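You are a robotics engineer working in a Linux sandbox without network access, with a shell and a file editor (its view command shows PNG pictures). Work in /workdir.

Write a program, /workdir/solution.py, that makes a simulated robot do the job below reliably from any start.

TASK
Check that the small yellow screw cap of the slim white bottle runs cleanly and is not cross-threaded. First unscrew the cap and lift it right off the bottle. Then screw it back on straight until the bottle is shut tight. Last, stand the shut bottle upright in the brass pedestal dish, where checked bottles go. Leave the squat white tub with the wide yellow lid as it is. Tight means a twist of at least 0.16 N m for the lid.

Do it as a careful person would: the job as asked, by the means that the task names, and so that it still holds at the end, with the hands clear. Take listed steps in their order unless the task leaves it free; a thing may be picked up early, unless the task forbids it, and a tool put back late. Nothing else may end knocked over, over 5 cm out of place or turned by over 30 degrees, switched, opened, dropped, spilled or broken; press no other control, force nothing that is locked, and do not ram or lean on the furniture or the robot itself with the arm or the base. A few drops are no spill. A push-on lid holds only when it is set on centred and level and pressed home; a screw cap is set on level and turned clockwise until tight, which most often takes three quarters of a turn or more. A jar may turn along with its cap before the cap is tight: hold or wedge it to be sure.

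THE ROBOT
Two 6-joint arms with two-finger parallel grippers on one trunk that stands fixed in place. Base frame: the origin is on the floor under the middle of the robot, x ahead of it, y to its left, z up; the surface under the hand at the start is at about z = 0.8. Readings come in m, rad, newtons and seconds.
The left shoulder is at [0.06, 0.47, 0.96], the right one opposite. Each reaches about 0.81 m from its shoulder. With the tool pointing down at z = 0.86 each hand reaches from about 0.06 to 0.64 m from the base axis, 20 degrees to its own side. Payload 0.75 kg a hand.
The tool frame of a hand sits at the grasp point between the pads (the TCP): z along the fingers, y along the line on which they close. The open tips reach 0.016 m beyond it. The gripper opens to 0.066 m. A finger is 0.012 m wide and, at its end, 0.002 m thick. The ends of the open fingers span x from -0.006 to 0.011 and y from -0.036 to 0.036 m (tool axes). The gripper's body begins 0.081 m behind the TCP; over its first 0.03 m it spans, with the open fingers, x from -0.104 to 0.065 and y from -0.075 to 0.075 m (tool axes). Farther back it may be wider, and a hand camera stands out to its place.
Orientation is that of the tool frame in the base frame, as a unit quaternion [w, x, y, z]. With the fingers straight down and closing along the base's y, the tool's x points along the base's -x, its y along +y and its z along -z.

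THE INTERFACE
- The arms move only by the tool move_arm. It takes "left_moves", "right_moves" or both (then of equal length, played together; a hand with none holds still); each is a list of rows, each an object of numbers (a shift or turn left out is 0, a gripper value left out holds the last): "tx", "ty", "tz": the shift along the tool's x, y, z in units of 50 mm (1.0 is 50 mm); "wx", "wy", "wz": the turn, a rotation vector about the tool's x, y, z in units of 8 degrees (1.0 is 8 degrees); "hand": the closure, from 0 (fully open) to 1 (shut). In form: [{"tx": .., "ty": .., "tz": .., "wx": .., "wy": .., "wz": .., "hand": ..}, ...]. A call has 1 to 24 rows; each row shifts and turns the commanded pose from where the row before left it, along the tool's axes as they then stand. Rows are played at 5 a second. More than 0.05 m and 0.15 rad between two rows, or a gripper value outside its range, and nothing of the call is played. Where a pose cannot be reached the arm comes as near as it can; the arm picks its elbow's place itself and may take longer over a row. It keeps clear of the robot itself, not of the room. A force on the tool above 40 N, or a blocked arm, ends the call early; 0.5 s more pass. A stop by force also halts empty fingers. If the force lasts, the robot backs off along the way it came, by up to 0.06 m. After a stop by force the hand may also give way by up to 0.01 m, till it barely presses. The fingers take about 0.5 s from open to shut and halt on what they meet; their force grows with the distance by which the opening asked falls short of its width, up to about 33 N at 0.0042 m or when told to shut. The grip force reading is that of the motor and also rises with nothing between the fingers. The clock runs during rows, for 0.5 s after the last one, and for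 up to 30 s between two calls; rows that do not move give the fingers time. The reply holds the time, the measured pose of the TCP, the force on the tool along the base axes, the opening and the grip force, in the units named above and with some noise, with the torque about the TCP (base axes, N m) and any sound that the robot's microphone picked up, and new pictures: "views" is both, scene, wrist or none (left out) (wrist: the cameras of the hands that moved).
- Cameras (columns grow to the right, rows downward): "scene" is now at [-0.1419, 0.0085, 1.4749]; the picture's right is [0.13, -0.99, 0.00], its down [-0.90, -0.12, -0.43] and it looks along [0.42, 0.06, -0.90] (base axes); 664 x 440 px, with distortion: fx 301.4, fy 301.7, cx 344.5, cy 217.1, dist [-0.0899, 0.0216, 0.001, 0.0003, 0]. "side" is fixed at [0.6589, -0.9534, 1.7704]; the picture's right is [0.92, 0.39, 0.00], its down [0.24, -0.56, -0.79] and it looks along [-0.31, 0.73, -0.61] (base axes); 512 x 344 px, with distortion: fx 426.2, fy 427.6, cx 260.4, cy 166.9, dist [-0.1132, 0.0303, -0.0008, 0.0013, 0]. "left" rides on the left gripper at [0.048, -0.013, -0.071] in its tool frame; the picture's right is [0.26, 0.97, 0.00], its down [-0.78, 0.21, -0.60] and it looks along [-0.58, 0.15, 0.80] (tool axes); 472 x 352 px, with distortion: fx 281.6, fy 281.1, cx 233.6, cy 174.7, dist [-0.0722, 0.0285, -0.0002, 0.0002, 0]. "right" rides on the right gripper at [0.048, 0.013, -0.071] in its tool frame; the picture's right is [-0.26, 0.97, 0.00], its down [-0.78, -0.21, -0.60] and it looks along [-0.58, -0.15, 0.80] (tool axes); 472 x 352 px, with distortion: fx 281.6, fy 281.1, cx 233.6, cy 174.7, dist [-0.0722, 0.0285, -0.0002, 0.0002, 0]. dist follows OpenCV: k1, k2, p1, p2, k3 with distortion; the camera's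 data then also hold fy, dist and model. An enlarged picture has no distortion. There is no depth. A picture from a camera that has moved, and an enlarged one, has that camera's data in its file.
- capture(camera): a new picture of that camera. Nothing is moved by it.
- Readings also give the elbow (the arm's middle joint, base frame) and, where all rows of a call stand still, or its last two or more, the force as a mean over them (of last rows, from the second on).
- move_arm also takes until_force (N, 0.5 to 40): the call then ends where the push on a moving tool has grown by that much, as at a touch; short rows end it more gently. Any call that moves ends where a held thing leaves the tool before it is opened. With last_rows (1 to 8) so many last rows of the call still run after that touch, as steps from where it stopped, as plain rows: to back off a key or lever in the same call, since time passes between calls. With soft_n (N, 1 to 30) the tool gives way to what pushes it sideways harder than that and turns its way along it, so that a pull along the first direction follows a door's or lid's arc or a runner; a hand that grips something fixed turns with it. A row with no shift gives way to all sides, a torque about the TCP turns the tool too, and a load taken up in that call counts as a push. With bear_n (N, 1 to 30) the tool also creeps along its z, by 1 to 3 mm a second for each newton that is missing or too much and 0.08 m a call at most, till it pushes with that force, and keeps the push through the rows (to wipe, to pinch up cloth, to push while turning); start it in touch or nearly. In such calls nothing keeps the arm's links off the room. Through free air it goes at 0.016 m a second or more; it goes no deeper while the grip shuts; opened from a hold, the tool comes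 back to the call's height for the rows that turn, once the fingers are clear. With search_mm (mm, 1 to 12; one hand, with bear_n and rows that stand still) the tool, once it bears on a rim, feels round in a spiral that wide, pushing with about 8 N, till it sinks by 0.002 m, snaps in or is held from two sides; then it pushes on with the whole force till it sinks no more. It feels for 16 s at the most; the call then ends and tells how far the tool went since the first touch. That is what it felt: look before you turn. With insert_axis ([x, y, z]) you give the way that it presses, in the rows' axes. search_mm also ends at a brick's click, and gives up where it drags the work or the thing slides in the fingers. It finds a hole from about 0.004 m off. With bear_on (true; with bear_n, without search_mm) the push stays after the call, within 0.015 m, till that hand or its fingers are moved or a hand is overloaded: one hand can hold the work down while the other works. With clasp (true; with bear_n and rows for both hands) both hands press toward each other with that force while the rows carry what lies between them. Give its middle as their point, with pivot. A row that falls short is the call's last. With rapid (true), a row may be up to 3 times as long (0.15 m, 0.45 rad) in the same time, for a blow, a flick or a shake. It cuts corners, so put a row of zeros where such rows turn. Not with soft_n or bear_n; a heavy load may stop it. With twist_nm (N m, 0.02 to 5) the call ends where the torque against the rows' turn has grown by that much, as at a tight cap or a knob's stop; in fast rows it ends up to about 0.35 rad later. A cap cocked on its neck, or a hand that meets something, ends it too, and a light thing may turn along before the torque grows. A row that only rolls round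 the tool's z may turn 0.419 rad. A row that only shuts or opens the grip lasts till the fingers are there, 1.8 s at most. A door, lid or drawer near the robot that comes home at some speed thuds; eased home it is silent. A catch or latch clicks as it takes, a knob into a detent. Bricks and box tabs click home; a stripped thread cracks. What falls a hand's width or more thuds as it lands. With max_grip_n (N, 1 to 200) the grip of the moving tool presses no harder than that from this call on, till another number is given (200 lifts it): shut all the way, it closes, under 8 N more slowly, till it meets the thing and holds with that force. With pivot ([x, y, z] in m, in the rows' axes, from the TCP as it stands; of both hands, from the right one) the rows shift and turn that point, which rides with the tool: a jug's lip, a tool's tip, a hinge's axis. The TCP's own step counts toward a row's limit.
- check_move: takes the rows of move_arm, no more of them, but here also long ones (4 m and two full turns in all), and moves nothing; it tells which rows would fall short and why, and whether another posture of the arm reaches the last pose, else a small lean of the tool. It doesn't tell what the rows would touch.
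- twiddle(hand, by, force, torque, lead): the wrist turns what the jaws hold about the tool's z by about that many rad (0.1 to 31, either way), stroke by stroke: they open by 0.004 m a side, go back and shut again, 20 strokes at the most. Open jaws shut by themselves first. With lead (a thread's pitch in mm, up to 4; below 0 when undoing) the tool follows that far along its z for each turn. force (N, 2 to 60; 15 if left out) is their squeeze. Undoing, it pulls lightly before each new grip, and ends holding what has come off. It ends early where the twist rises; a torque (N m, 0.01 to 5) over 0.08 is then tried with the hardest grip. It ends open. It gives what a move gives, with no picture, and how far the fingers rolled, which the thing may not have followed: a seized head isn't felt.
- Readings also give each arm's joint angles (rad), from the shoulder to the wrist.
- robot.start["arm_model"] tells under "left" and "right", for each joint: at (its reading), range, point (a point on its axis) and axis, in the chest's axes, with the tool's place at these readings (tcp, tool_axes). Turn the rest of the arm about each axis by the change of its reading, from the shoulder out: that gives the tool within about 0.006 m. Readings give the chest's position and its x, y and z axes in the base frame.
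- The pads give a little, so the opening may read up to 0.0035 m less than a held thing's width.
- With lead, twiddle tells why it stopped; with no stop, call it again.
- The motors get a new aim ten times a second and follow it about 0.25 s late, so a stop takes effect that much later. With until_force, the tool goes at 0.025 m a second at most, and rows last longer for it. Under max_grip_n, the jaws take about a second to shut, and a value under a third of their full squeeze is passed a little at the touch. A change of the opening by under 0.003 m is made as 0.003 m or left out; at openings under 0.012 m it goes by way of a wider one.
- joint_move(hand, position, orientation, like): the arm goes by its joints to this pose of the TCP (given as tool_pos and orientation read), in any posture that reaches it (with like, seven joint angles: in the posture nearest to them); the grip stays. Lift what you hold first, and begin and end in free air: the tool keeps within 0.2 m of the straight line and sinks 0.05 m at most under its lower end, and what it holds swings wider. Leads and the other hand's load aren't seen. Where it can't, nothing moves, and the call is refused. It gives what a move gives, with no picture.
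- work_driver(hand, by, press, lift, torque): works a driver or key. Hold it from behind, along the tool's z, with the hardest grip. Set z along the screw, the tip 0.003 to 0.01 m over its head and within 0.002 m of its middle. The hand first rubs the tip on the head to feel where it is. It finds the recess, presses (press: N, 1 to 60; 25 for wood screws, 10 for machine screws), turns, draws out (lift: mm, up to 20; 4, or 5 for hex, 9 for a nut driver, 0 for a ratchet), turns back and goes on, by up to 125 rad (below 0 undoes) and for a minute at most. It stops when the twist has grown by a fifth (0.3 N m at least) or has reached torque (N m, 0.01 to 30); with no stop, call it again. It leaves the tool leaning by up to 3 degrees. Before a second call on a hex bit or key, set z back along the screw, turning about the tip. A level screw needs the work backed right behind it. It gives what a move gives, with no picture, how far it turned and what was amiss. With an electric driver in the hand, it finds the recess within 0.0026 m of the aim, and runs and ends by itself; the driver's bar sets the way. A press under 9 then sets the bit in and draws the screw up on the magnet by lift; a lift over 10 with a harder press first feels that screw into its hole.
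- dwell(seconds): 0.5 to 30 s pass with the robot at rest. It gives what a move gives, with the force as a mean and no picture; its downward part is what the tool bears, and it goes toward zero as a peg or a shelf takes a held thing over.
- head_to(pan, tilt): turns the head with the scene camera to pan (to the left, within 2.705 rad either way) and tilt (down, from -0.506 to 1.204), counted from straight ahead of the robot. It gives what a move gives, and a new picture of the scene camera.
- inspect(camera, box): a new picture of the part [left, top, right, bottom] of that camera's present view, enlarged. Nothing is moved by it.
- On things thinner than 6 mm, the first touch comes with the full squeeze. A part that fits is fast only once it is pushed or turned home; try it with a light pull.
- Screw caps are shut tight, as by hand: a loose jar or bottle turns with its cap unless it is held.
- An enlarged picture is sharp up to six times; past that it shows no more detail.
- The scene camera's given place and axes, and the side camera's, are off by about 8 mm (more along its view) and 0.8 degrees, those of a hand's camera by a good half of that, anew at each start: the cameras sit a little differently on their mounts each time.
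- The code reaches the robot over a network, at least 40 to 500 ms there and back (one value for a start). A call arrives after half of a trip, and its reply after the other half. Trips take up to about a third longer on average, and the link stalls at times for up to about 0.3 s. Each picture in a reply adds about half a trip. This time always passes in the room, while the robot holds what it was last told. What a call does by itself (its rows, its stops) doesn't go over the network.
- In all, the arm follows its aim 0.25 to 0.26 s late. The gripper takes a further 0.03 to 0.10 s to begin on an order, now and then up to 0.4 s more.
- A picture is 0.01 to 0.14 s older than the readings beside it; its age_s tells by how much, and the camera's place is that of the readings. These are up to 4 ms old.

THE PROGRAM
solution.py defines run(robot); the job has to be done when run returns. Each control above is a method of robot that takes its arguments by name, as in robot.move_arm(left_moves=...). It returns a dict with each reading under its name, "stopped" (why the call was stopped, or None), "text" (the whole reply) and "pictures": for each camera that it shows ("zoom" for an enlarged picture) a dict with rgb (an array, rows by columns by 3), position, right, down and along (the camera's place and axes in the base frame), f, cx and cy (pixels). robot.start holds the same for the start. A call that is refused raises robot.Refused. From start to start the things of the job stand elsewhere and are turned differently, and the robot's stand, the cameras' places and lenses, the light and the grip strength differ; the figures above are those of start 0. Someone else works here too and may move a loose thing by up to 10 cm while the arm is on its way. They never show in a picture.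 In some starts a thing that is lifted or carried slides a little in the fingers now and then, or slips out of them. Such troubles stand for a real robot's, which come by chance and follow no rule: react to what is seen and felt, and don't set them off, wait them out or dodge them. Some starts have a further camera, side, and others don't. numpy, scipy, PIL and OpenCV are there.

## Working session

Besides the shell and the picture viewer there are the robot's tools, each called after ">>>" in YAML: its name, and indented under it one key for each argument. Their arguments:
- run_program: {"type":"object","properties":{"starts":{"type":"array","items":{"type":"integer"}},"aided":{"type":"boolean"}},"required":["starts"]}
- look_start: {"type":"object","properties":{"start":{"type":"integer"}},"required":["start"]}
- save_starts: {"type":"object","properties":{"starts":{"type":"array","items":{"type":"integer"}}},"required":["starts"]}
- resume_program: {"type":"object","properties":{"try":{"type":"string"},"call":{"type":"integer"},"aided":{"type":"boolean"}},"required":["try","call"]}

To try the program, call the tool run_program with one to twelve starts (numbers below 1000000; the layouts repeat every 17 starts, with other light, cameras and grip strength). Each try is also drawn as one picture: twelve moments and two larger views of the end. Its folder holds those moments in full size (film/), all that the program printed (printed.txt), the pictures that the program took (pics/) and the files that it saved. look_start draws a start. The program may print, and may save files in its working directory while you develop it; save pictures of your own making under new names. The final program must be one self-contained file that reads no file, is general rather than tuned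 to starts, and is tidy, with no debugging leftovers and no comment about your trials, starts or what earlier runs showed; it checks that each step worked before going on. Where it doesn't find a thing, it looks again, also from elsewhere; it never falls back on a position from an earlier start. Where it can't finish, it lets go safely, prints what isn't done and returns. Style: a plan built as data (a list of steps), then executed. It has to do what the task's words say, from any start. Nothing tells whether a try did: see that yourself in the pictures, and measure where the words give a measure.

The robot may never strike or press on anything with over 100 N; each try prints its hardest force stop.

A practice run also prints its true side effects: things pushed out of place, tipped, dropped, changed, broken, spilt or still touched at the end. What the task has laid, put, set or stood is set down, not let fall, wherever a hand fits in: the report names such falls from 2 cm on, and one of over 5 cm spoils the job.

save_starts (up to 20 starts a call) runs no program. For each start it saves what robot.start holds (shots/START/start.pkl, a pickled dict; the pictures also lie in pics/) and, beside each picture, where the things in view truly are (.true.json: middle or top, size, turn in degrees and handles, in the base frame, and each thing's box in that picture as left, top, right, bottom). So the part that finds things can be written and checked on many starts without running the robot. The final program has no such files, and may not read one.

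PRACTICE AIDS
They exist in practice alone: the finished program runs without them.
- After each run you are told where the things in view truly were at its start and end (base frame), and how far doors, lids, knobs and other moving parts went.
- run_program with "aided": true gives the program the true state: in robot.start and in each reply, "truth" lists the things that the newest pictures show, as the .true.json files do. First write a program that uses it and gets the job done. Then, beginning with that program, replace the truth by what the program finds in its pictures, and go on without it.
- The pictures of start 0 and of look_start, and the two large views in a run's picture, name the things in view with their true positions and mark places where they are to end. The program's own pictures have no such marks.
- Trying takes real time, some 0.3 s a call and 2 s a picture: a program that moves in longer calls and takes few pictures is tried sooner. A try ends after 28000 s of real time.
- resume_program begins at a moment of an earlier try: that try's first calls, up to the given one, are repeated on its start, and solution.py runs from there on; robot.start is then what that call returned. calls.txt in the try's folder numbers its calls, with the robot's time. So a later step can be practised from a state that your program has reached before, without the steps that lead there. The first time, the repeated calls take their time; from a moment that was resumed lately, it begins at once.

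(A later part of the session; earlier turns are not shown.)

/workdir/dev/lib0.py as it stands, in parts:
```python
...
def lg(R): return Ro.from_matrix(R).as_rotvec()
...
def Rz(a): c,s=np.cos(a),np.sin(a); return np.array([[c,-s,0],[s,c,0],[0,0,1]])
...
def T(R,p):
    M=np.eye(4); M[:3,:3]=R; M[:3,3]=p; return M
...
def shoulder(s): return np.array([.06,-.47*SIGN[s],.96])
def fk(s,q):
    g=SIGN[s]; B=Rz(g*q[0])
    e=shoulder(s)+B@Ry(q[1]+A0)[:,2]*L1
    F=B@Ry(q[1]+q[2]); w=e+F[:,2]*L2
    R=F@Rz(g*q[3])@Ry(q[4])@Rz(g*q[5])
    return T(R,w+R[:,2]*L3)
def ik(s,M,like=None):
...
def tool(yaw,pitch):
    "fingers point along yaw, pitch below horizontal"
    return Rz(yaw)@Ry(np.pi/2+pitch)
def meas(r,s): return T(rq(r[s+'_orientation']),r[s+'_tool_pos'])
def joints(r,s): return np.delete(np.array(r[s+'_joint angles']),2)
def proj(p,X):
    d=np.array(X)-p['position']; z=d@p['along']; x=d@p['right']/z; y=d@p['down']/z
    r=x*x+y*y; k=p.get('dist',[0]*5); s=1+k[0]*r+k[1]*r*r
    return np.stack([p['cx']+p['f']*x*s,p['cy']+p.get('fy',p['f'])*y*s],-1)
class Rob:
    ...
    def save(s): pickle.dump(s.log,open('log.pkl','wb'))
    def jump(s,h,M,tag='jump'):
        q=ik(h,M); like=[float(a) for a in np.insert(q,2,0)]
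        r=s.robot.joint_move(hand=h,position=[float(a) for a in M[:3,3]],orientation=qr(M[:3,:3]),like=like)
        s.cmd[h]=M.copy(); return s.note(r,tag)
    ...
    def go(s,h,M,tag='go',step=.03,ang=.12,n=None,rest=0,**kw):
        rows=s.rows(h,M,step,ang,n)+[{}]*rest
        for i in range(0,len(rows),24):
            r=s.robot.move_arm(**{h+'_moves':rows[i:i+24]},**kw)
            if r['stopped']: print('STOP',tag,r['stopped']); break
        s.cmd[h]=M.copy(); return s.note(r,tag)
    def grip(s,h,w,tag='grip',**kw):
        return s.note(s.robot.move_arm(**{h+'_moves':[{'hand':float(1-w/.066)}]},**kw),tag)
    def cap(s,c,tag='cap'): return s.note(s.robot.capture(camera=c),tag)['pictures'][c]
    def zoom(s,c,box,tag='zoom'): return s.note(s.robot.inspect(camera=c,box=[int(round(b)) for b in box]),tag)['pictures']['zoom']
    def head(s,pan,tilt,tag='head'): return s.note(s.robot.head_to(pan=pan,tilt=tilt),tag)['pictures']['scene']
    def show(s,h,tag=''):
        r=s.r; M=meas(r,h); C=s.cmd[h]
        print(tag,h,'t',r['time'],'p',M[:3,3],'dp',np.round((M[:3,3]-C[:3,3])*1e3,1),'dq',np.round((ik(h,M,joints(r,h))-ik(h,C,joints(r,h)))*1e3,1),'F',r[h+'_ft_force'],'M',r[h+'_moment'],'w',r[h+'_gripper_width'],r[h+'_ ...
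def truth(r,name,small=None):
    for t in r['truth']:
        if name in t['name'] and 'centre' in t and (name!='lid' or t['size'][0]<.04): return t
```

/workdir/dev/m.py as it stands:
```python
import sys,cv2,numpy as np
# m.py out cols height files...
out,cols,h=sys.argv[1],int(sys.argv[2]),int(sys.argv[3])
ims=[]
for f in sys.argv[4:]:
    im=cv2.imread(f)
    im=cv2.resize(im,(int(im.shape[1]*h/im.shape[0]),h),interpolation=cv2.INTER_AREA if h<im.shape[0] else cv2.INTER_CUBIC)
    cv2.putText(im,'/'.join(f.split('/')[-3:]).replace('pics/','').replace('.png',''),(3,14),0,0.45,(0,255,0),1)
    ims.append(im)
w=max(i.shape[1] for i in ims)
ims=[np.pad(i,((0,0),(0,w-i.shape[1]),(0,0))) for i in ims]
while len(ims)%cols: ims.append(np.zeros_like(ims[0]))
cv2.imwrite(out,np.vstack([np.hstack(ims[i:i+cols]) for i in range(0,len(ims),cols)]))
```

>>> run_program:
  starts: [0,4]
  aided: true

```text
start 0: the program ran to its end; ended at 75 s after 56 calls; force stops 0; side effects: none; picture: runs/003_start0/film.png
truly, at the start (base frame, m): micellar water bottle middle [0.286, 0.172, 0.866], turned 171.0 degrees; pedestal dish top [0.262, 0.376, 0.856], turned 107.0 degrees; pedestal dish middle [0.262, 0.376, 0.838], turned 107.0 degrees; lid middle [0.286, 0.172, 0.927], turned 171.0 degrees; neck scarf middle [0.661, -0.451, 0.805], its own corners [[0.482, -0.262, 0.809], [0.478, -0.609, 0.805], [0.82, -0.625, 0.812], [0.825, -0.279, 0.805]], 100% lying open; fourth bench drawer middle [0.408, -0.568, 0.673], slid to 0.0 (shut 0.0, open 0.34); right yoke tassel cord middle [0.624, 0.511, 0.805]; lid middle [0.33, -0.12, 0.848], turned -90.0 degrees; polish dauber middle [0.52, -0.13, 0.837], turned -90.0 degrees; body butter jar middle [0.33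, -0.12, 0.825], turned -90.0 degrees; lint roller middle [0.52, -0.78, 0.826], turned -90.0 degrees; right neck tassel cord middle [0.696, 0.535, 0.805]
truly, at the end (base frame, m): micellar water bottle middle [0.286, 0.172, 0.866], turned 171.0 degrees; pedestal dish top [0.262, 0.376, 0.856], turned 107.0 degrees; lid middle [0.286, 0.172, 0.927], turned 171.0 degrees; pedestal dish middle [0.262, 0.376, 0.838], turned 107.0 degrees; lid middle [0.33, -0.12, 0.848], turned -90.0 degrees; body butter jar middle [0.33, -0.12, 0.825], turned -90.0 degrees; polish lid middle [0.53, -0.04, 0.815], turned -90.0 degrees; polish tin middle [0.53, -0.04, 0.808], turned -90.0 degrees; polish dauber middle [0.52, -0.13, 0.837], turned -90.0 degrees; fourth bench drawer middle [0.408, -0.568, 0.673], slid to 0.0 (shut 0.0, open 0.34); neck scarf middle [0.661, -0.451, 0.805], its own corners [[0.482, -0.262, 0.809], [0.478, -0.609, 0.805], [0.82, -0.625, 0.812], [0.825, -0.279, 0.805]], 100% lying open
truly, parts that move: fourth bench drawer slides from 0 (shut) to 340 (open) mm: 0 at the start, 0 to 0 on the way, 0 at the end
-4.4] M [-0.15, -0.06, -0.06] w 0.0657 0.0
rand left t 59.5 p [0.2766 0.1785 0.9953] dp [  0.6  -1.5 -11.6] dq [ 3.  32.7 -1.  -3.2  0.2  3.2] F [9.0, -13.9, 2.1] M [0.24, 0.07, 0.03] w 0.0657 0.0
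rand left t 60.6 p [0.2803 0.1681 0.9955] dp [-1.8  4.5 -3.3] dq [-6.9 -1.8 13.5  7.5  5.5 -6.2] F [-7.9, 11.4, -2.8] M [0.21, 0.27, -0.03] w 0.0657 0.1
rand left t 61.7 p [0.2833 0.1642 0.9901] dp [-0.4 -0.6 -0.1] dq [ 3.3  5.  -6.2 -3.   7.9  1.9] F [-0.7, -2.0, 6.0] M [0.29, 0.12, 0.01] w 0.0657 0.1
rand left t 62.8 p [0.2788 0.1808 0.9847] dp [  0.   -1.8 -12.1] dq [ 5.6 37.6 -5.4 -4.7  5.7  2.9] F [9.9, -12.0, 2.4] M [0.26, 0.13, -0.02] w 0.0657 0.0
rand left t 63.9 p [0.2829 0.1847 0.9917] dp [-1.7  1.8 -8.3] dq [ 1.4 13.  12.2 -1.6 -1.5  2.2] F [-4.8, 7.4, -6.2] M [-0.28, -0.14, -0.01] w 0.0657 0.1
rand left t 65.0 p [0.2946 0.1729 1.0015] dp [-2.2  1.9 -4.7] dq [ 0.5  1.2 14.4  1.9 -3.7  2.8] F [-8.4, 11.1, -5.9] M [-0.28, -0.11, 0.03] w 0.0657 0.0
rand left t 66.0 p [0.2848 0.1773 0.9928] dp [  0.8  -0.3 -12.3] dq [-5.  32.1  1.3  6.8  0.4 -6.7] F [10.2, -13.1, 2.4] M [0.21, 0.25, 0.02] w 0.0657 0.1
rand left t 67.0 p [0.2943 0.1847 0.9855] dp [-2.   1.5 -2.9] dq [ 2.3 -0.3 10.5 -1.4 -2.   2.4] F [-6.7, 6.3, -1.4] M [-0.09, -0.14, 0.0] w 0.0657 0.0
rand left t 68.0 p [0.2795 0.1817 0.996 ] dp [  1.9  -1.6 -13.4] dq [-4.2 37.2 -0.4  4.8 -4.   5.2] F [8.8, -12.5, 0.4] M [-0.3, -0.17, 0.04] w 0.0657 0.2
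rand left t 69.1 p [0.2922 0.1822 0.9915] dp [-1.   0.  -2.9] dq [ 3.8  7.4  0.5 -3.1  4.  -5.5] F [1.3, -3.6, 5.2] M [0.28, 0.15, -0.02] w 0.0657 0.0
rand left t 70.1 p [0.2766 0.1769 0.9903] dp [  1.6  -0.7 -12.4] dq [-0.1 35.  -1.1 -4.3  0.1  5.6] F [10.5, -12.7, 2.4] M [0.28, 0.1, -0.02] w 0.0657 0.1
rand left t 71.2 p [0.2893 0.1736 1.0052] dp [-2.9  1.3 -5.1] dq [  6.7  -1.6  19.1  -5.6 -10.3   4.7] F [-8.9, 11.0, -4.3] M [-0.17, -0.23, 0.02] w 0.0657 0.0
rand left t 72.2 p [0.2832 0.1691 1.0048] dp [ 0.9 -1.2 -6.4] dq [-1.4 16.9  0.2  2.5 -4.   1. ] F [4.9, -5.6, 2.5] M [-0.31, -0.11, 0.03] w 0.0657 0.0
rand left t 73.2 p [0.2948 0.165  0.9909] dp [-0.5 -0.4 -0.1] dq [ 1.7  1.3 -1.4 -0.   1.9  2.6] F [0.1, -1.1, 4.9] M [0.25, 0.11, 0.01] w 0.0657 0.1
rand left t 74.3 p [0.294  0.1712 0.9901] dp [ 0.6 -2.3 -4.8] dq [ 3.3 14.2 -2.  -1.3 -5.7  1.3] F [2.8, -5.6, 2.1] M [-0.2, -0.27, -0.01] w 0.0657 0.1
rand left t 75.3 p [0.2965 0.1711 0.9969] dp [-0.5  2.2 -4.4] dq [-3.9  1.2 13.4  2.5 -6.2  0.5] F [-8.2, 11.9, -5.0] M [-0.24, -0.11, 0.03] w 0.0657 0.0

start 4: the program ran to its end; ended at 84 s after 56 calls; force stops 0; side effects: none; picture: runs/003_start4/film.png
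truly, at the start (base frame, m): micellar water bottle middle [0.323, -0.201, 0.866], turned 66.0 degrees; pedestal dish top [0.385, 0.038, 0.856], turned -106.0 degrees; pedestal dish middle [0.385, 0.038, 0.838], turned -106.0 degrees; lid middle [0.323, -0.201, 0.927], turned 66.0 degrees; lid middle [0.38, -0.317, 0.848], turned -90.0 degrees; body butter jar middle [0.38, -0.317, 0.825], turned -90.0 degrees; polish lid middle [0.58, -0.09, 0.815], turned -90.0 degrees; polish tin middle [0.58, -0.09, 0.808], turned -90.0 degrees; polish dauber middle [0.57, -0.18, 0.837], turned -90.0 degrees; third bench drawer middle [0.458, -0.113, 0.673], slid to -0.0 (shut 0.0, open 0.34)
truly, at the end (base frame, m): micellar water bottle middle [0.323, -0.201, 0.866], turned 66.0 degrees; pedestal dish top [0.385, 0.038, 0.856], turned -106.0 degrees; lid middle [0.323, -0.201, 0.927], turned 66.0 degrees; lid middle [0.38, -0.317, 0.848], turned -90.0 degrees; body butter jar middle [0.38, -0.317, 0.825], turned -90.0 degrees; pedestal dish middle [0.385, 0.038, 0.838], turned -106.0 degrees; polish dauber middle [0.57, -0.18, 0.837], turned -90.0 degrees; polish lid middle [0.58, -0.09, 0.815], turned -90.0 degrees; polish tin middle [0.58, -0.09, 0.808], turned -90.0 degrees; third bench drawer middle [0.458, -0.113, 0.673], slid to -0.0 (shut 0.0, open 0.34); shoe brush middle [0.675, -0.15, 0.82], turned -85.0 degrees; second bench drawer middle [0.458, 0.392, 0.673], slid to 0.0 (shut 0.0, open 0.34); right yoke tassel cord middle [0.674, 0.461, 0.805]
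truly, parts that move: third bench drawer slides from 0 (shut) to 340 (open) mm: -0 at the start, -0 to -0 on the way, -0 at the end; second bench drawer slides from 0 (shut) to 340 (open) mm: 0 at the start, 0 to 0 on the way, 0 at the end
962  1.0012] dp [-0.9 -3.2 -5.7] dq [ -2.   -1.6  21.5  -3.8 -12.4  -2.6] F [-10.0, -12.4, -6.4] M [0.22, -0.29, 0.0] w 0.066 0.0
rand right t 67.5 p [ 0.3179 -0.2084  0.9868] dp [ -1.2   1.  -12. ] dq [ 3.7 33.  -0.5  0.9  6.7  6.2] F [11.3, 12.8, 2.4] M [-0.24, 0.35, -0.09] w 0.066 0.1
rand right t 68.8 p [ 0.3188 -0.2093  0.9874] dp [-1.9 -1.1 -2.8] dq [-0.3  3.8  4.6  3.8  4.9  5.3] F [-5.8, -4.5, 0.2] M [-0.01, 0.16, -0.05] w 0.066 0.0
rand right t 70.0 p [ 0.314 -0.194  0.992] dp [-1.8 -3.6 -4.8] dq [ -3.9  -5.3  23.3   2.  -11.6  -5.2] F [-9.9, -11.4, -5.3] M [0.37, -0.22, 0.0] w 0.066 0.1
rand right t 71.3 p [ 0.3183 -0.1934  0.9937] dp [-3.3 -3.3 -6.3] dq [ 2.5  5.4 14.7 -4.1  5.5  6.2] F [-10.4, -9.8, -4.5] M [-0.39, 0.24, -0.04] w 0.066 0.0
rand right t 72.4 p [ 0.3306 -0.203   0.9952] dp [ -3.2  -1.  -11. ] dq [ 6.  16.5 16.  -4.2 -1.8  6.7] F [-1.9, -0.6, -4.4] M [-0.15, 0.13, -0.05] w 0.066 0.1
rand right t 73.6 p [ 0.3222 -0.1949  0.9931] dp [  1.2   0.5 -12. ] dq [-0.8 36.8 -6.9 -1.5 10.  -1.7] F [11.8, 11.5, 3.3] M [-0.25, 0.33, -0.02] w 0.066 0.1
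rand right t 74.9 p [ 0.3311 -0.1911  0.9831] dp [-2.2 -1.3 -5.3] dq [  3.3   0.5  17.2  -3.7 -10.4   5.2] F [-12.3, -10.0, -6.9] M [0.23, -0.38, -0.01] w 0.066 0.0
rand right t 76.0 p [ 0.3174 -0.1884  0.9973] dp [  2.8   1.3 -12.1] dq [-3.8 37.3 -7.1  1.1  2.9 -3.2] F [12.3, 10.9, 2.0] M [0.37, -0.22, -0.02] w 0.066 0.1
rand right t 77.2 p [ 0.3261 -0.1927  0.9906] dp [-4.1 -1.9 -3.8] dq [2.9 2.6 9.6 2.9 9.2 4.3] F [-10.7, -9.4, -3.3] M [-0.25, 0.36, -0.01] w 0.066 0.1
rand right t 78.4 p [ 0.3117 -0.1961  0.9913] dp [ -0.3  -0.7 -11.4] dq [-2.3 22.3 10.8  3.1 -6.3 -4.1] F [-1.7, -4.7, -6.8] M [0.35, -0.19, 0.01] w 0.066 0.1
rand right t 79.6 p [ 0.3262 -0.2013  1.0047] dp [-3.  -0.6 -5.6] dq [ 6.1  1.  18.  -3.1 -8.9  8.2] F [-10.5, -11.4, -6.3] M [0.25, -0.38, -0.01] w 0.066 0.1
rand right t 80.8 p [ 0.3208 -0.2022  0.9992] dp [  1.5   0.5 -12. ] dq [-3.2 33.7 -2.1  2.1  3.2  0.5] F [12.3, 11.8, 4.3] M [-0.2, 0.36, -0.03] w 0.066 0.0
rand right t 81.9 p [ 0.3302 -0.2084  0.9882] dp [-2.1 -0.8 -2.8] dq [1.5 4.4 4.  1.6 5.9 2.2] F [-5.3, -3.4, 0.9] M [-0.35, 0.26, -0.01] w 0.066 0.1
rand right t 83.1 p [ 0.33   -0.2025  0.9894] dp [-0.4 -3.  -5.5] dq [-3.   1.8 16.6 -3.3 -9.3  2.9] F [-9.8, -11.6, -6.2] M [0.25, -0.38, -0.03] w 0.066 0.1
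rand right t 84.2 p [ 0.3319 -0.2057  0.9906] dp [ -2.1  -1.6 -10.7] dq [ 1.9 16.5 15.1 -2.1 -3.3 -4. ] F [-6.3, -5.4, -7.3] M [0.22, -0.35, 0.04] w 0.066 0.0
```

```bash
cd /workdir/runs; cut -c1-200 003_start0/printed.txt | grep -v '^rand' | sed -n '1,9p;28,60p'; cd 003_start0/pics; ls *.png | tr '\n' ' '; python3 /workdir/dev/m.py /tmp/a.png 4 352 $(ls 0*_left.png | sed -n '2,5p;12,15p') $(ls *zoom.png | sed -n '7,10p')
```

```text
left [[ 0.      0.001  -0.0013  0.0002]
 [ 0.001  -0.     -0.0003 -0.0005]
 [ 0.0013 -0.0004  0.      0.0003]
 [ 0.      0.      0.      0.    ]] [ 0.1768 -0.1639  1.6819 -0.0006  1.6318  0.1748] [ 0.178 -0.162  1.679  0.     1.634  0.175]
right [[ 0.     -0.002  -0.0014  0.0005]
 [-0.002  -0.     -0.     -0.    ]
 [ 0.0014  0.      0.      0.0001]
 [ 0.      0.      0.      0.    ]] [ 0.0021 -0.0725  1.7333  0.      1.4868  0.0001] [ 0.002 -0.07   1.73   0.     1.489 -0.002]
time: 1.0
head pan, tilt: [0.131, 1.127]
 right t 1.0 p [ 0.3355 -0.4698  1.0729] dp [ 5.5  0.2 -7.1] dq [-0.7 28.9 -2.6  2.  -8.2 -2.6] F [13.9, 0.3, 6.1] M [-0.06, -0.36, -0.04] w 0.066 0.1
 left t 2.7 p [0.2845 0.1762 1.0258] dp [-1.5  4.2 -4.2] dq [-3.6 -0.9 15.3 -0.   3.5  5.3] F [-8.1, 10.7, -3.6] M [0.22, 0.24, -0.01] w 0.066 0.0
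1.0 0 left t 8.3 p [0.2858 0.172  1.001 ] dp [-0.2  0.   1. ] dq [ 0.4  1.9 -5.8 -0.   8.4  4. ] F [0.5, -1.2, 6.8] M [0.27, 0.09, -0.01] w 0.0657 0.0
1.0 1.2 left t 11.0 p [0.2856 0.1724 0.9971] dp [-0.4  0.4 -2.9] dq [-0.6  3.5  5.4  1.5 -3.5 -6.2] F [2.1, -0.9, 3.7] M [0.21, 0.26, 0.04] w 0.0657 0.1
1.0 2.4 left t 13.7 p [0.2853 0.1731 0.9967] dp [-0.7  1.1 -3.3] dq [ 0.3  4.4  5.6 -1.1  0.1 -5.8] F [-3.8, 4.8, 1.3] M [0.18, 0.24, -0.01] w 0.0657 0.1
1.0 0 left t 18.2 p [0.2847 0.173  0.996 ] dp [-1.3  1.  -4. ] dq [ 1.6  7.8  3.8 -0.9  4.6  8.1] F [-8.1, 9.8, -5.0] M [-0.17, -0.27, 0.01] w 0.0657 0.0
1.0 -1.2 left t 21.1 p [0.2855 0.1727 0.9959] dp [-0.5  0.7 -4.1] dq [-0.3  7.6  4.3  0.4  0.3  6.7] F [-0.9, 1.6, 1.4] M [-0.04, 0.08, 0.05] w 0.0657 0.0
1.0 -2.4 left t 23.8 p [0.2857 0.1727 0.9956] dp [-0.3  0.7 -4.4] dq [ 1.4  8.7  3.9 -3.6  0.3 12.2] F [1.1, 0.3, 2.2] M [0.05, 0.13, 0.05] w 0.0657 0.1
0.97 0 left t 29.4 p [0.285  0.172  0.9703] dp [-1.   0.   0.3] dq [ 2.6  2.3 -4.  -0.9  8.9  2. ] F [0.2, -2.7, 5.8] M [0.29, 0.12, -0.02] w 0.0657 0.0
0.97 1.2 left t 32.3 p [0.285  0.173  0.9668] dp [-1.   1.  -3.2] dq [ 1.3  5.3  4.3 -1.4  1.1 -1.6] F [-0.1, 0.0, 4.1] M [0.2, 0.26, -0.01] w 0.0657 0.2
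0.97 2.4 left t 35.0 p [0.2852 0.1731 0.9664] dp [-0.8  1.1 -3.6] dq [-0.5  5.3  5.6  0.9 -1.  -5.6] F [1.0, -0.4, 3.1] M [0.19, 0.25, 0.0] w 0.0657 0.1
0.97 0 left t 39.5 p [0.2852 0.1735 0.9658] dp [-0.8  1.5 -4.2] dq [ 0.7  6.5  6.2 -2.8 -0.2 12.2] F [-3.5, 5.7, -0.2] M [-0.11, 0.08, 0.07] w 0.0657 0.1
0.97 -1.2 left t 42.2 p [0.2853 0.1734 0.9657] dp [-0.7  1.4 -4.3] dq [ 0.1  6.7  6.3 -1.7 -1.1 12. ] F [-3.3, 5.3, -0.3] M [-0.03, 0.06, 0.07] w 0.0657 0.2
0.97 -2.4 left t 44.9 p [0.2861 0.1732 0.9659] dp [ 0.1  1.2 -4.1] dq [-1.   8.2  3.6 -2.3 -0.4  9.8] F [-1.5, 2.4, -1.2] M [-0.28, -0.11, 0.04] w 0.0657 0.1
000_left.png 000_right.png 000_scene.png 000_side.png 003_left.png 004_left.png 005_left.png 007_left.png 008_left.png 009_zoom.png 010_left.png 012_zoom.png 013_left.png 014_zoom.png 015_left.png 017_zoom.png 018_left.png 019_zoom.png 020_left.png 022_zoom.png 024_left.png 026_zoom.png 027_left.png 028_zoom.png 029_left.png 031_zoom.png 032_left.png 033_zoom.png 034_left.png 036_zoom.png 037_left.png 038_zoom.png 041_left.png 042_left.png 043_left.png 044_left.png 045_left.png 047_left.png 048_left.png 049_left.png 050_left.png 051_left.png 053_left.png 054_left.png 
```

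View /tmp/a.png

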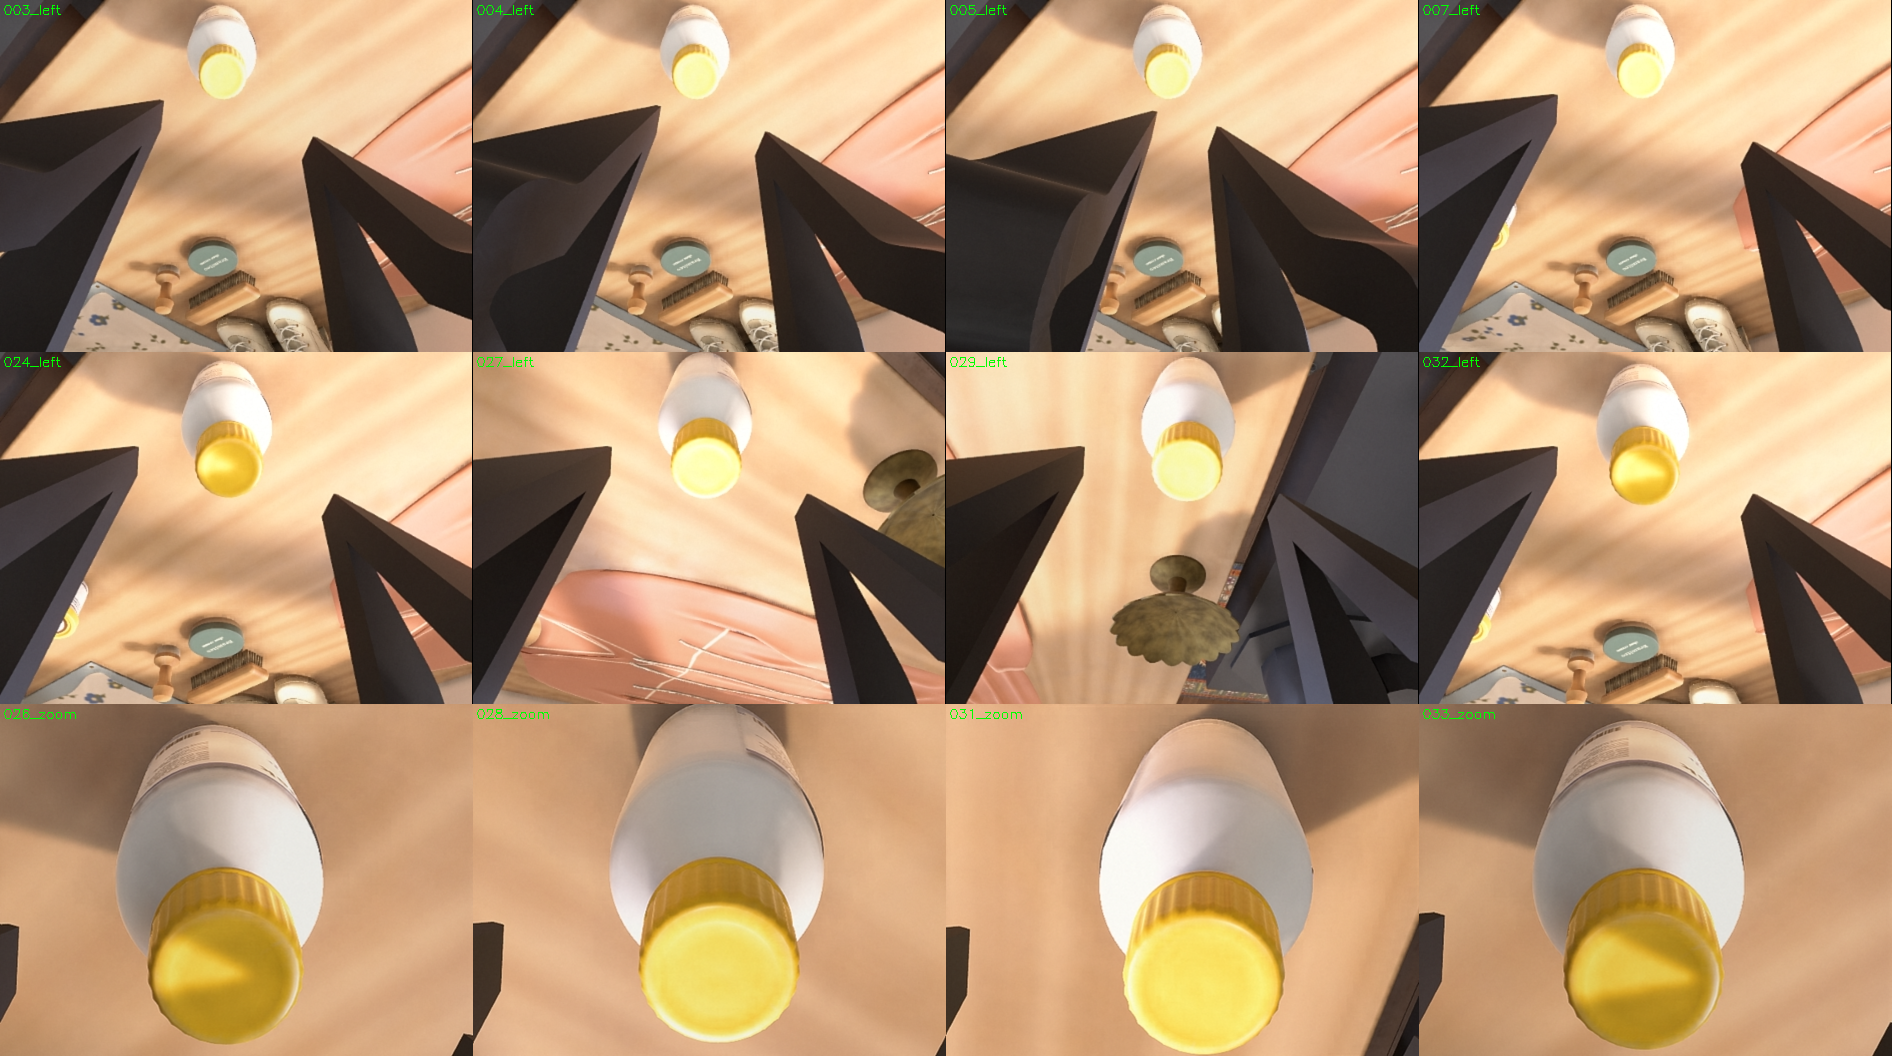

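```bash
cd /workdir; cat >> dev/lib0.py <<'E'
def jac(s,q):
    M=fk(s,q); J=np.zeros((6,6))
    for i in range(6):
        d=np.zeros(6); d[i]=1e-6; N=fk(s,q+d)
        J[:3,i]=(N[:3,3]-M[:3,3])/1e-6; J[3:,i]=lg(N[:3,:3]@M[:3,:3].T)/1e-6
    return J
def load(run): return pickle.load(open(f'/workdir/runs/{run}/log.pkl','rb'))
E
cat > /tmp/f.py <<'E'
import sys; sys.path.insert(0,'/workdir/dev')
from lib0 import *
import matplotlib; matplotlib.use('Agg'); import matplotlib.pyplot as plt
fig,ax=plt.subplots(2,6,figsize=(20,8))
for run,h in (('003_start0','left'),('003_start4','right')):
    L=[l for l in load(run) if l['tag'] in('rand','top')]
    E=[];TA=[];Q=[]
    for l in L:
        r=l['r']; q=ik(h,meas(r,h),joints(r,h)); qc=ik(h,l['cmd'][h],q)
        E.append(q-qc); Q.append(q); TA.append(jac(h,q).T@np.r_[r[h+'_ft_force'],r[h+'_moment']])
    E=np.array(E);TA=np.array(TA);Q=np.array(Q); D=np.diff(Q,axis=0)
    for j in range(6):
        ax[0,j].plot(E[:,j]*1e3,TA[:,j],'.'); ax[1,j].plot(np.clip(D[:,j]*1e3,-100,100),E[1:,j]*1e3,'.')
plt.savefig('/tmp/a.png',dpi=80)
E
python3 /tmp/f.py
```

```text
Traceback (most recent call last):
  File "/tmp/f.py", line 3, in <module>
    import matplotlib; matplotlib.use('Agg'); import matplotlib.pyplot as plt
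    ^^^^^^^^^^^^^^^^^
ModuleNotFoundError: No module named 'matplotlib'
```

```bash
cd /workdir; cat > dev/plot.py <<'E'
import numpy as np, cv2
COL=[(200,0,0),(0,0,220),(0,150,0),(150,0,150),(0,140,200),(0,0,0),(150,150,0)]
def panel(series,title='',w=330,h=280,line=False):
    im=np.full((h,w,3),255,np.uint8)
    X=np.concatenate([np.ravel(s[0]) for s in series]);Y=np.concatenate([np.ravel(s[1]) for s in series])
    x0,x1,y0,y1=np.nanmin(X),np.nanmax(X)+1e-9,np.nanmin(Y),np.nanmax(Y)+1e-9
    fx=lambda x:int(50+(x-x0)/(x1-x0)*(w-62)); fy=lambda y:int(h-22-(y-y0)/(y1-y0)*(h-44))
    for t in np.linspace(0,1,5):
        x=x0+t*(x1-x0);y=y0+t*(y1-y0)
        cv2.line(im,(fx(x),20),(fx(x),h-20),(225,)*3);cv2.line(im,(50,fy(y)),(w-10,fy(y)),(225,)*3)
        cv2.putText(im,'%.3g'%x,(fx(x)-18,h-6),0,.36,(0,0,0));cv2.putText(im,'%.3g'%y,(0,fy(y)+4),0,.36,(0,0,0))
    for k,(xs,ys) in enumerate(series):
        P=[(fx(x),fy(y)) for x,y in zip(xs,ys) if np.isfinite(x+y)]
        for p in P: cv2.circle(im,p,2,COL[k%7],-1)
        if line: cv2.polylines(im,[np.array(P)],False,COL[k%7])
    cv2.putText(im,title,(55,13),0,.45,(0,0,0))
    return im
def grid(ps,cols,out='/tmp/a.png'):
    ps=list(ps)
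    while len(ps)%cols: ps.append(np.zeros_like(ps[0]))
    cv2.imwrite(out,np.vstack([np.hstack(ps[i:i+cols]) for i in range(0,len(ps),cols)]))
E
cat > /tmp/f.py <<'E'
import sys; sys.path.insert(0,'/workdir/dev')
from lib0 import *; from plot import *
S=[[] for _ in range(12)]
for run,h in (('003_start0','left'),('003_start4','right')):
    L=[l for l in load(run) if l['tag'] in('rand','top')]
    E=[];TA=[];Q=[]
    for l in L:
        r=l['r']; q=ik(h,meas(r,h),joints(r,h)); qc=ik(h,l['cmd'][h],q)
        E.append(q-qc); Q.append(q); TA.append(jac(h,q).T@np.r_[r[h+'_ft_force'],r[h+'_moment']])
    E=np.array(E);TA=np.array(TA);Q=np.array(Q); D=np.diff(Q,axis=0)
    for j in range(6):
        S[j].append((E[:,j]*1e3,TA[:,j])); S[6+j].append((np.clip(D[:,j]*1e3,-100,100),E[1:,j]*1e3))
grid([panel(s,('tau vs e %d'%i if i<6 else 'e vs move %d'%(i-6))) for i,s in enumerate(S)],6)
E
python3 /tmp/f.py
```

```text
(no output)
```

View /tmp/a.png

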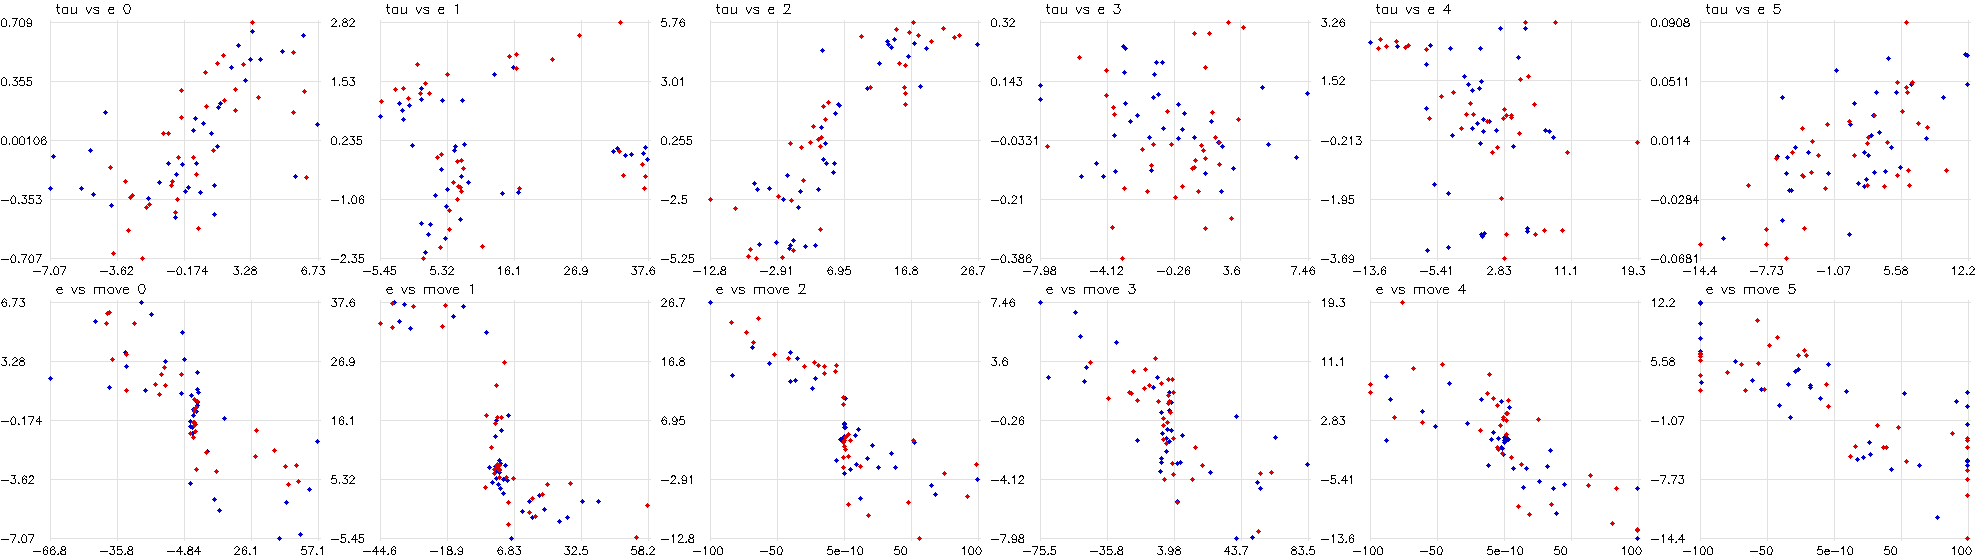

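```bash
cd /workdir; cat >> dev/lib0.py <<'E'
LO=np.array([-1.5,2,1,-2,-2,-3])*1e-3; HI=np.array([1.5,28,12,2,4,3])*1e-3
TOL=np.array([1,1.2,1.2,3,2,6])*1e-3
def settle(R,h,M,n=4,tag='settle',tol=.0007,**kw):
    for i in range(n):
        q=ik(h,meas(R.r,h),joints(R.r,h)); qt=ik(h,M,q); e=q-ik(h,R.cmd[h],q); d=qt-q
        if i and np.linalg.norm(meas(R.r,h)[:3,3]-M[:3,3])<tol and np.abs(d).max()<.008: break
        big=np.abs(d)>.03
        en=np.where(d>TOL,np.where(big,LO,np.minimum(e,LO)),np.where(d<-TOL,np.where(big,HI,np.maximum(e,HI)),np.clip(e,LO,HI)))
        R.go(h,fk(h,qt-en),tag=tag,rest=1,step=.015,**kw)
        P(tag,i,np.round((meas(R.r,h)[:3,3]-M[:3,3])*1e3,1),np.round((ik(h,meas(R.r,h),q)-qt)*1e3,1))
_f=None
def P(*a):
    global _f
    if _f is None: _f=open('out.txt','w')
    print(*a,file=_f,flush=True)
def st(R,h,tag=''):
    r=R.r; M=meas(r,h); C=R.cmd[h]; b=truth(r,'bottle'); c=truth(r,'lid')
    f=lambda t: t and (t['centre'],t['yaw'],t['tilt'])
    P(tag,h[0],'t',r['time'],'p',M[:3,3],'dp',np.round((M[:3,3]-C[:3,3])*1e3,1),'q6 %.3f'%joints(r,h)[5],'F',r[h+'_ft_force'],'M',r[h+'_moment'],'w',r[h+'_gripper_width'],r[h+'_grasp_force'],'B',f(b),'C',f(c),r['stopped'] or '')
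    x=[l for l in r['text'].split('\n') if not any(l.startswith(k) for k in('left_','right_','time','chest','head','left joints','right joints'))]
    if x: P('     >>',x)
def scenezoom(R,X,h=40,cam='scene'):
    u,v=proj(R.pics[cam],X); return R.zoom(cam,[u-h*1.5,v-h,u+h*1.5,v+h])
E
cat > solution.py <<'E'
import sys; sys.path.insert(0,'/workdir/dev')
from lib0 import *
def run(robot):
    R=Rob(robot); b=np.array(truth(robot.start,'bottle')['centre'])
    try:
        c='left'; o='right'
        R.head(0.3,0.95)
        az=np.arctan2(*(b-shoulder(c))[1::-1]); ao=np.arctan2(*(b-shoulder(o))[1::-1])
        R.jump(c,T(tool(az,np.pi/2),[b[0],b[1],1.08]))
        G=T(tool(ao,np.radians(15)),[b[0],b[1],.866])
        def back(d,u=0):
            M=G.copy(); M[:3,3]+=[-d*np.cos(ao),-d*np.sin(ao),u]; return M
        R.jump(o,back(.09,.1)); st(R,o)
        for d,u in ((.09,.03),(.07,0),(.04,0),(0,0)):
            settle(R,o,back(d,u)); R.cap(o,'hold'); st(R,o,'approach')
            R.zoom(o,[100,0,400,225],'holdzoom')
        scenezoom(R,b+[0,0,.03],60); scenezoom(R,b+[0,0,.03],50,'side')
        R.grip(o,0,views='wrist'); st(R,o,'held')
        settle(R,c,T(tool(az,np.pi/2),[b[0],b[1],.98])); R.cap(c); 
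        P(robot.check_move(left_moves=[{'tz':.047/.05}]+[{'wz':2}]*10)['text'])
        P(robot.check_move(left_moves=[{'tz':.047/.05}]+[{'wz':-2}]*10)['text'])
        R.go(c,R.cmd[c]@T(Rz(2.6),[0,0,0]),ang=.3)
        settle(R,c,T(tool(az-2.6,np.pi/2),[b[0],b[1],.96]));R.cap(c);R.cap(o)
        settle(R,c,T(tool(az-2.6,np.pi/2),[b[0],b[1],.933]));R.cap(c);R.cap(o); st(R,c)
        scenezoom(R,b+[0,0,.07],60); scenezoom(R,b+[0,0,.07],50,'side')
        R.grip(c,0,views='wrist'); st(R,c,'cap')
        for a in [.03]*8+[.1]*3+[.3]*15:
            R.go(c,R.cmd[c]@T(Rz(-a),[0,0,-.003*a/2/np.pi]),n=1,ang=.4,tag='undo'); st(R,c,'undo')
            if a>.2: R.cap(o)
        scenezoom(R,b+[0,0,.07],60)
    finally: R.save()
E
```

```text
(no output)
```

>>> run_program:
  starts: [0]
  aided: true

```text
start 0: the program ran to its end; ended at 72 s after 92 calls; force stops 0; side effects: nail remover is still touched; picture: runs/004_start0/film.png
truly, at the start (base frame, m): micellar water bottle middle [0.286, 0.172, 0.866], turned 171.0 degrees; pedestal dish top [0.262, 0.376, 0.856], turned 107.0 degrees; pedestal dish middle [0.262, 0.376, 0.838], turned 107.0 degrees; lid middle [0.286, 0.172, 0.927], turned 171.0 degrees; neck scarf middle [0.661, -0.451, 0.805], its own corners [[0.482, -0.262, 0.809], [0.478, -0.609, 0.805], [0.82, -0.625, 0.812], [0.825, -0.279, 0.805]], 100% lying open; fourth bench drawer middle [0.408, -0.568, 0.673], slid to 0.0 (shut 0.0, open 0.34); right yoke tassel cord middle [0.624, 0.511, 0.805]; lid middle [0.33, -0.12, 0.848], turned -90.0 degrees; polish dauber middle [0.52, -0.13, 0.837], turned -90.0 degrees; body butter jar middle [0.33, -0.12, 0.825], turned -90.0 degrees; lint roller middle [0.52, -0.78,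 0.826], turned -90.0 degrees; right neck tassel cord middle [0.696, 0.535, 0.805]
truly, at the end (base frame, m): micellar water bottle middle [0.27, 0.175, 0.868], turned 180.0 degrees; pedestal dish top [0.262, 0.376, 0.856], turned 107.0 degrees; lid middle [0.267, 0.171, 0.928], turned 180.0 degrees; pedestal dish middle [0.262, 0.376, 0.838], turned 107.0 degrees; lid middle [0.33, -0.12, 0.848], turned -90.0 degrees; body butter jar middle [0.33, -0.12, 0.825], turned -90.0 degrees; polish lid middle [0.53, -0.04, 0.815], turned -90.0 degrees; polish tin middle [0.53, -0.04, 0.808], turned -90.0 degrees; polish dauber middle [0.52, -0.13, 0.837], turned -90.0 degrees; shoe brush middle [0.625, -0.1, 0.82], turned -85.0 degrees
truly, parts that move: fourth bench drawer slides from 0 (shut) to 340 (open) mm: 0 at the start, 0 to 0 on the way, 0 at the end
STOP undo stopped in row 1 (left hand): the held thing left the tool; the commanded pose is now the measured one
```

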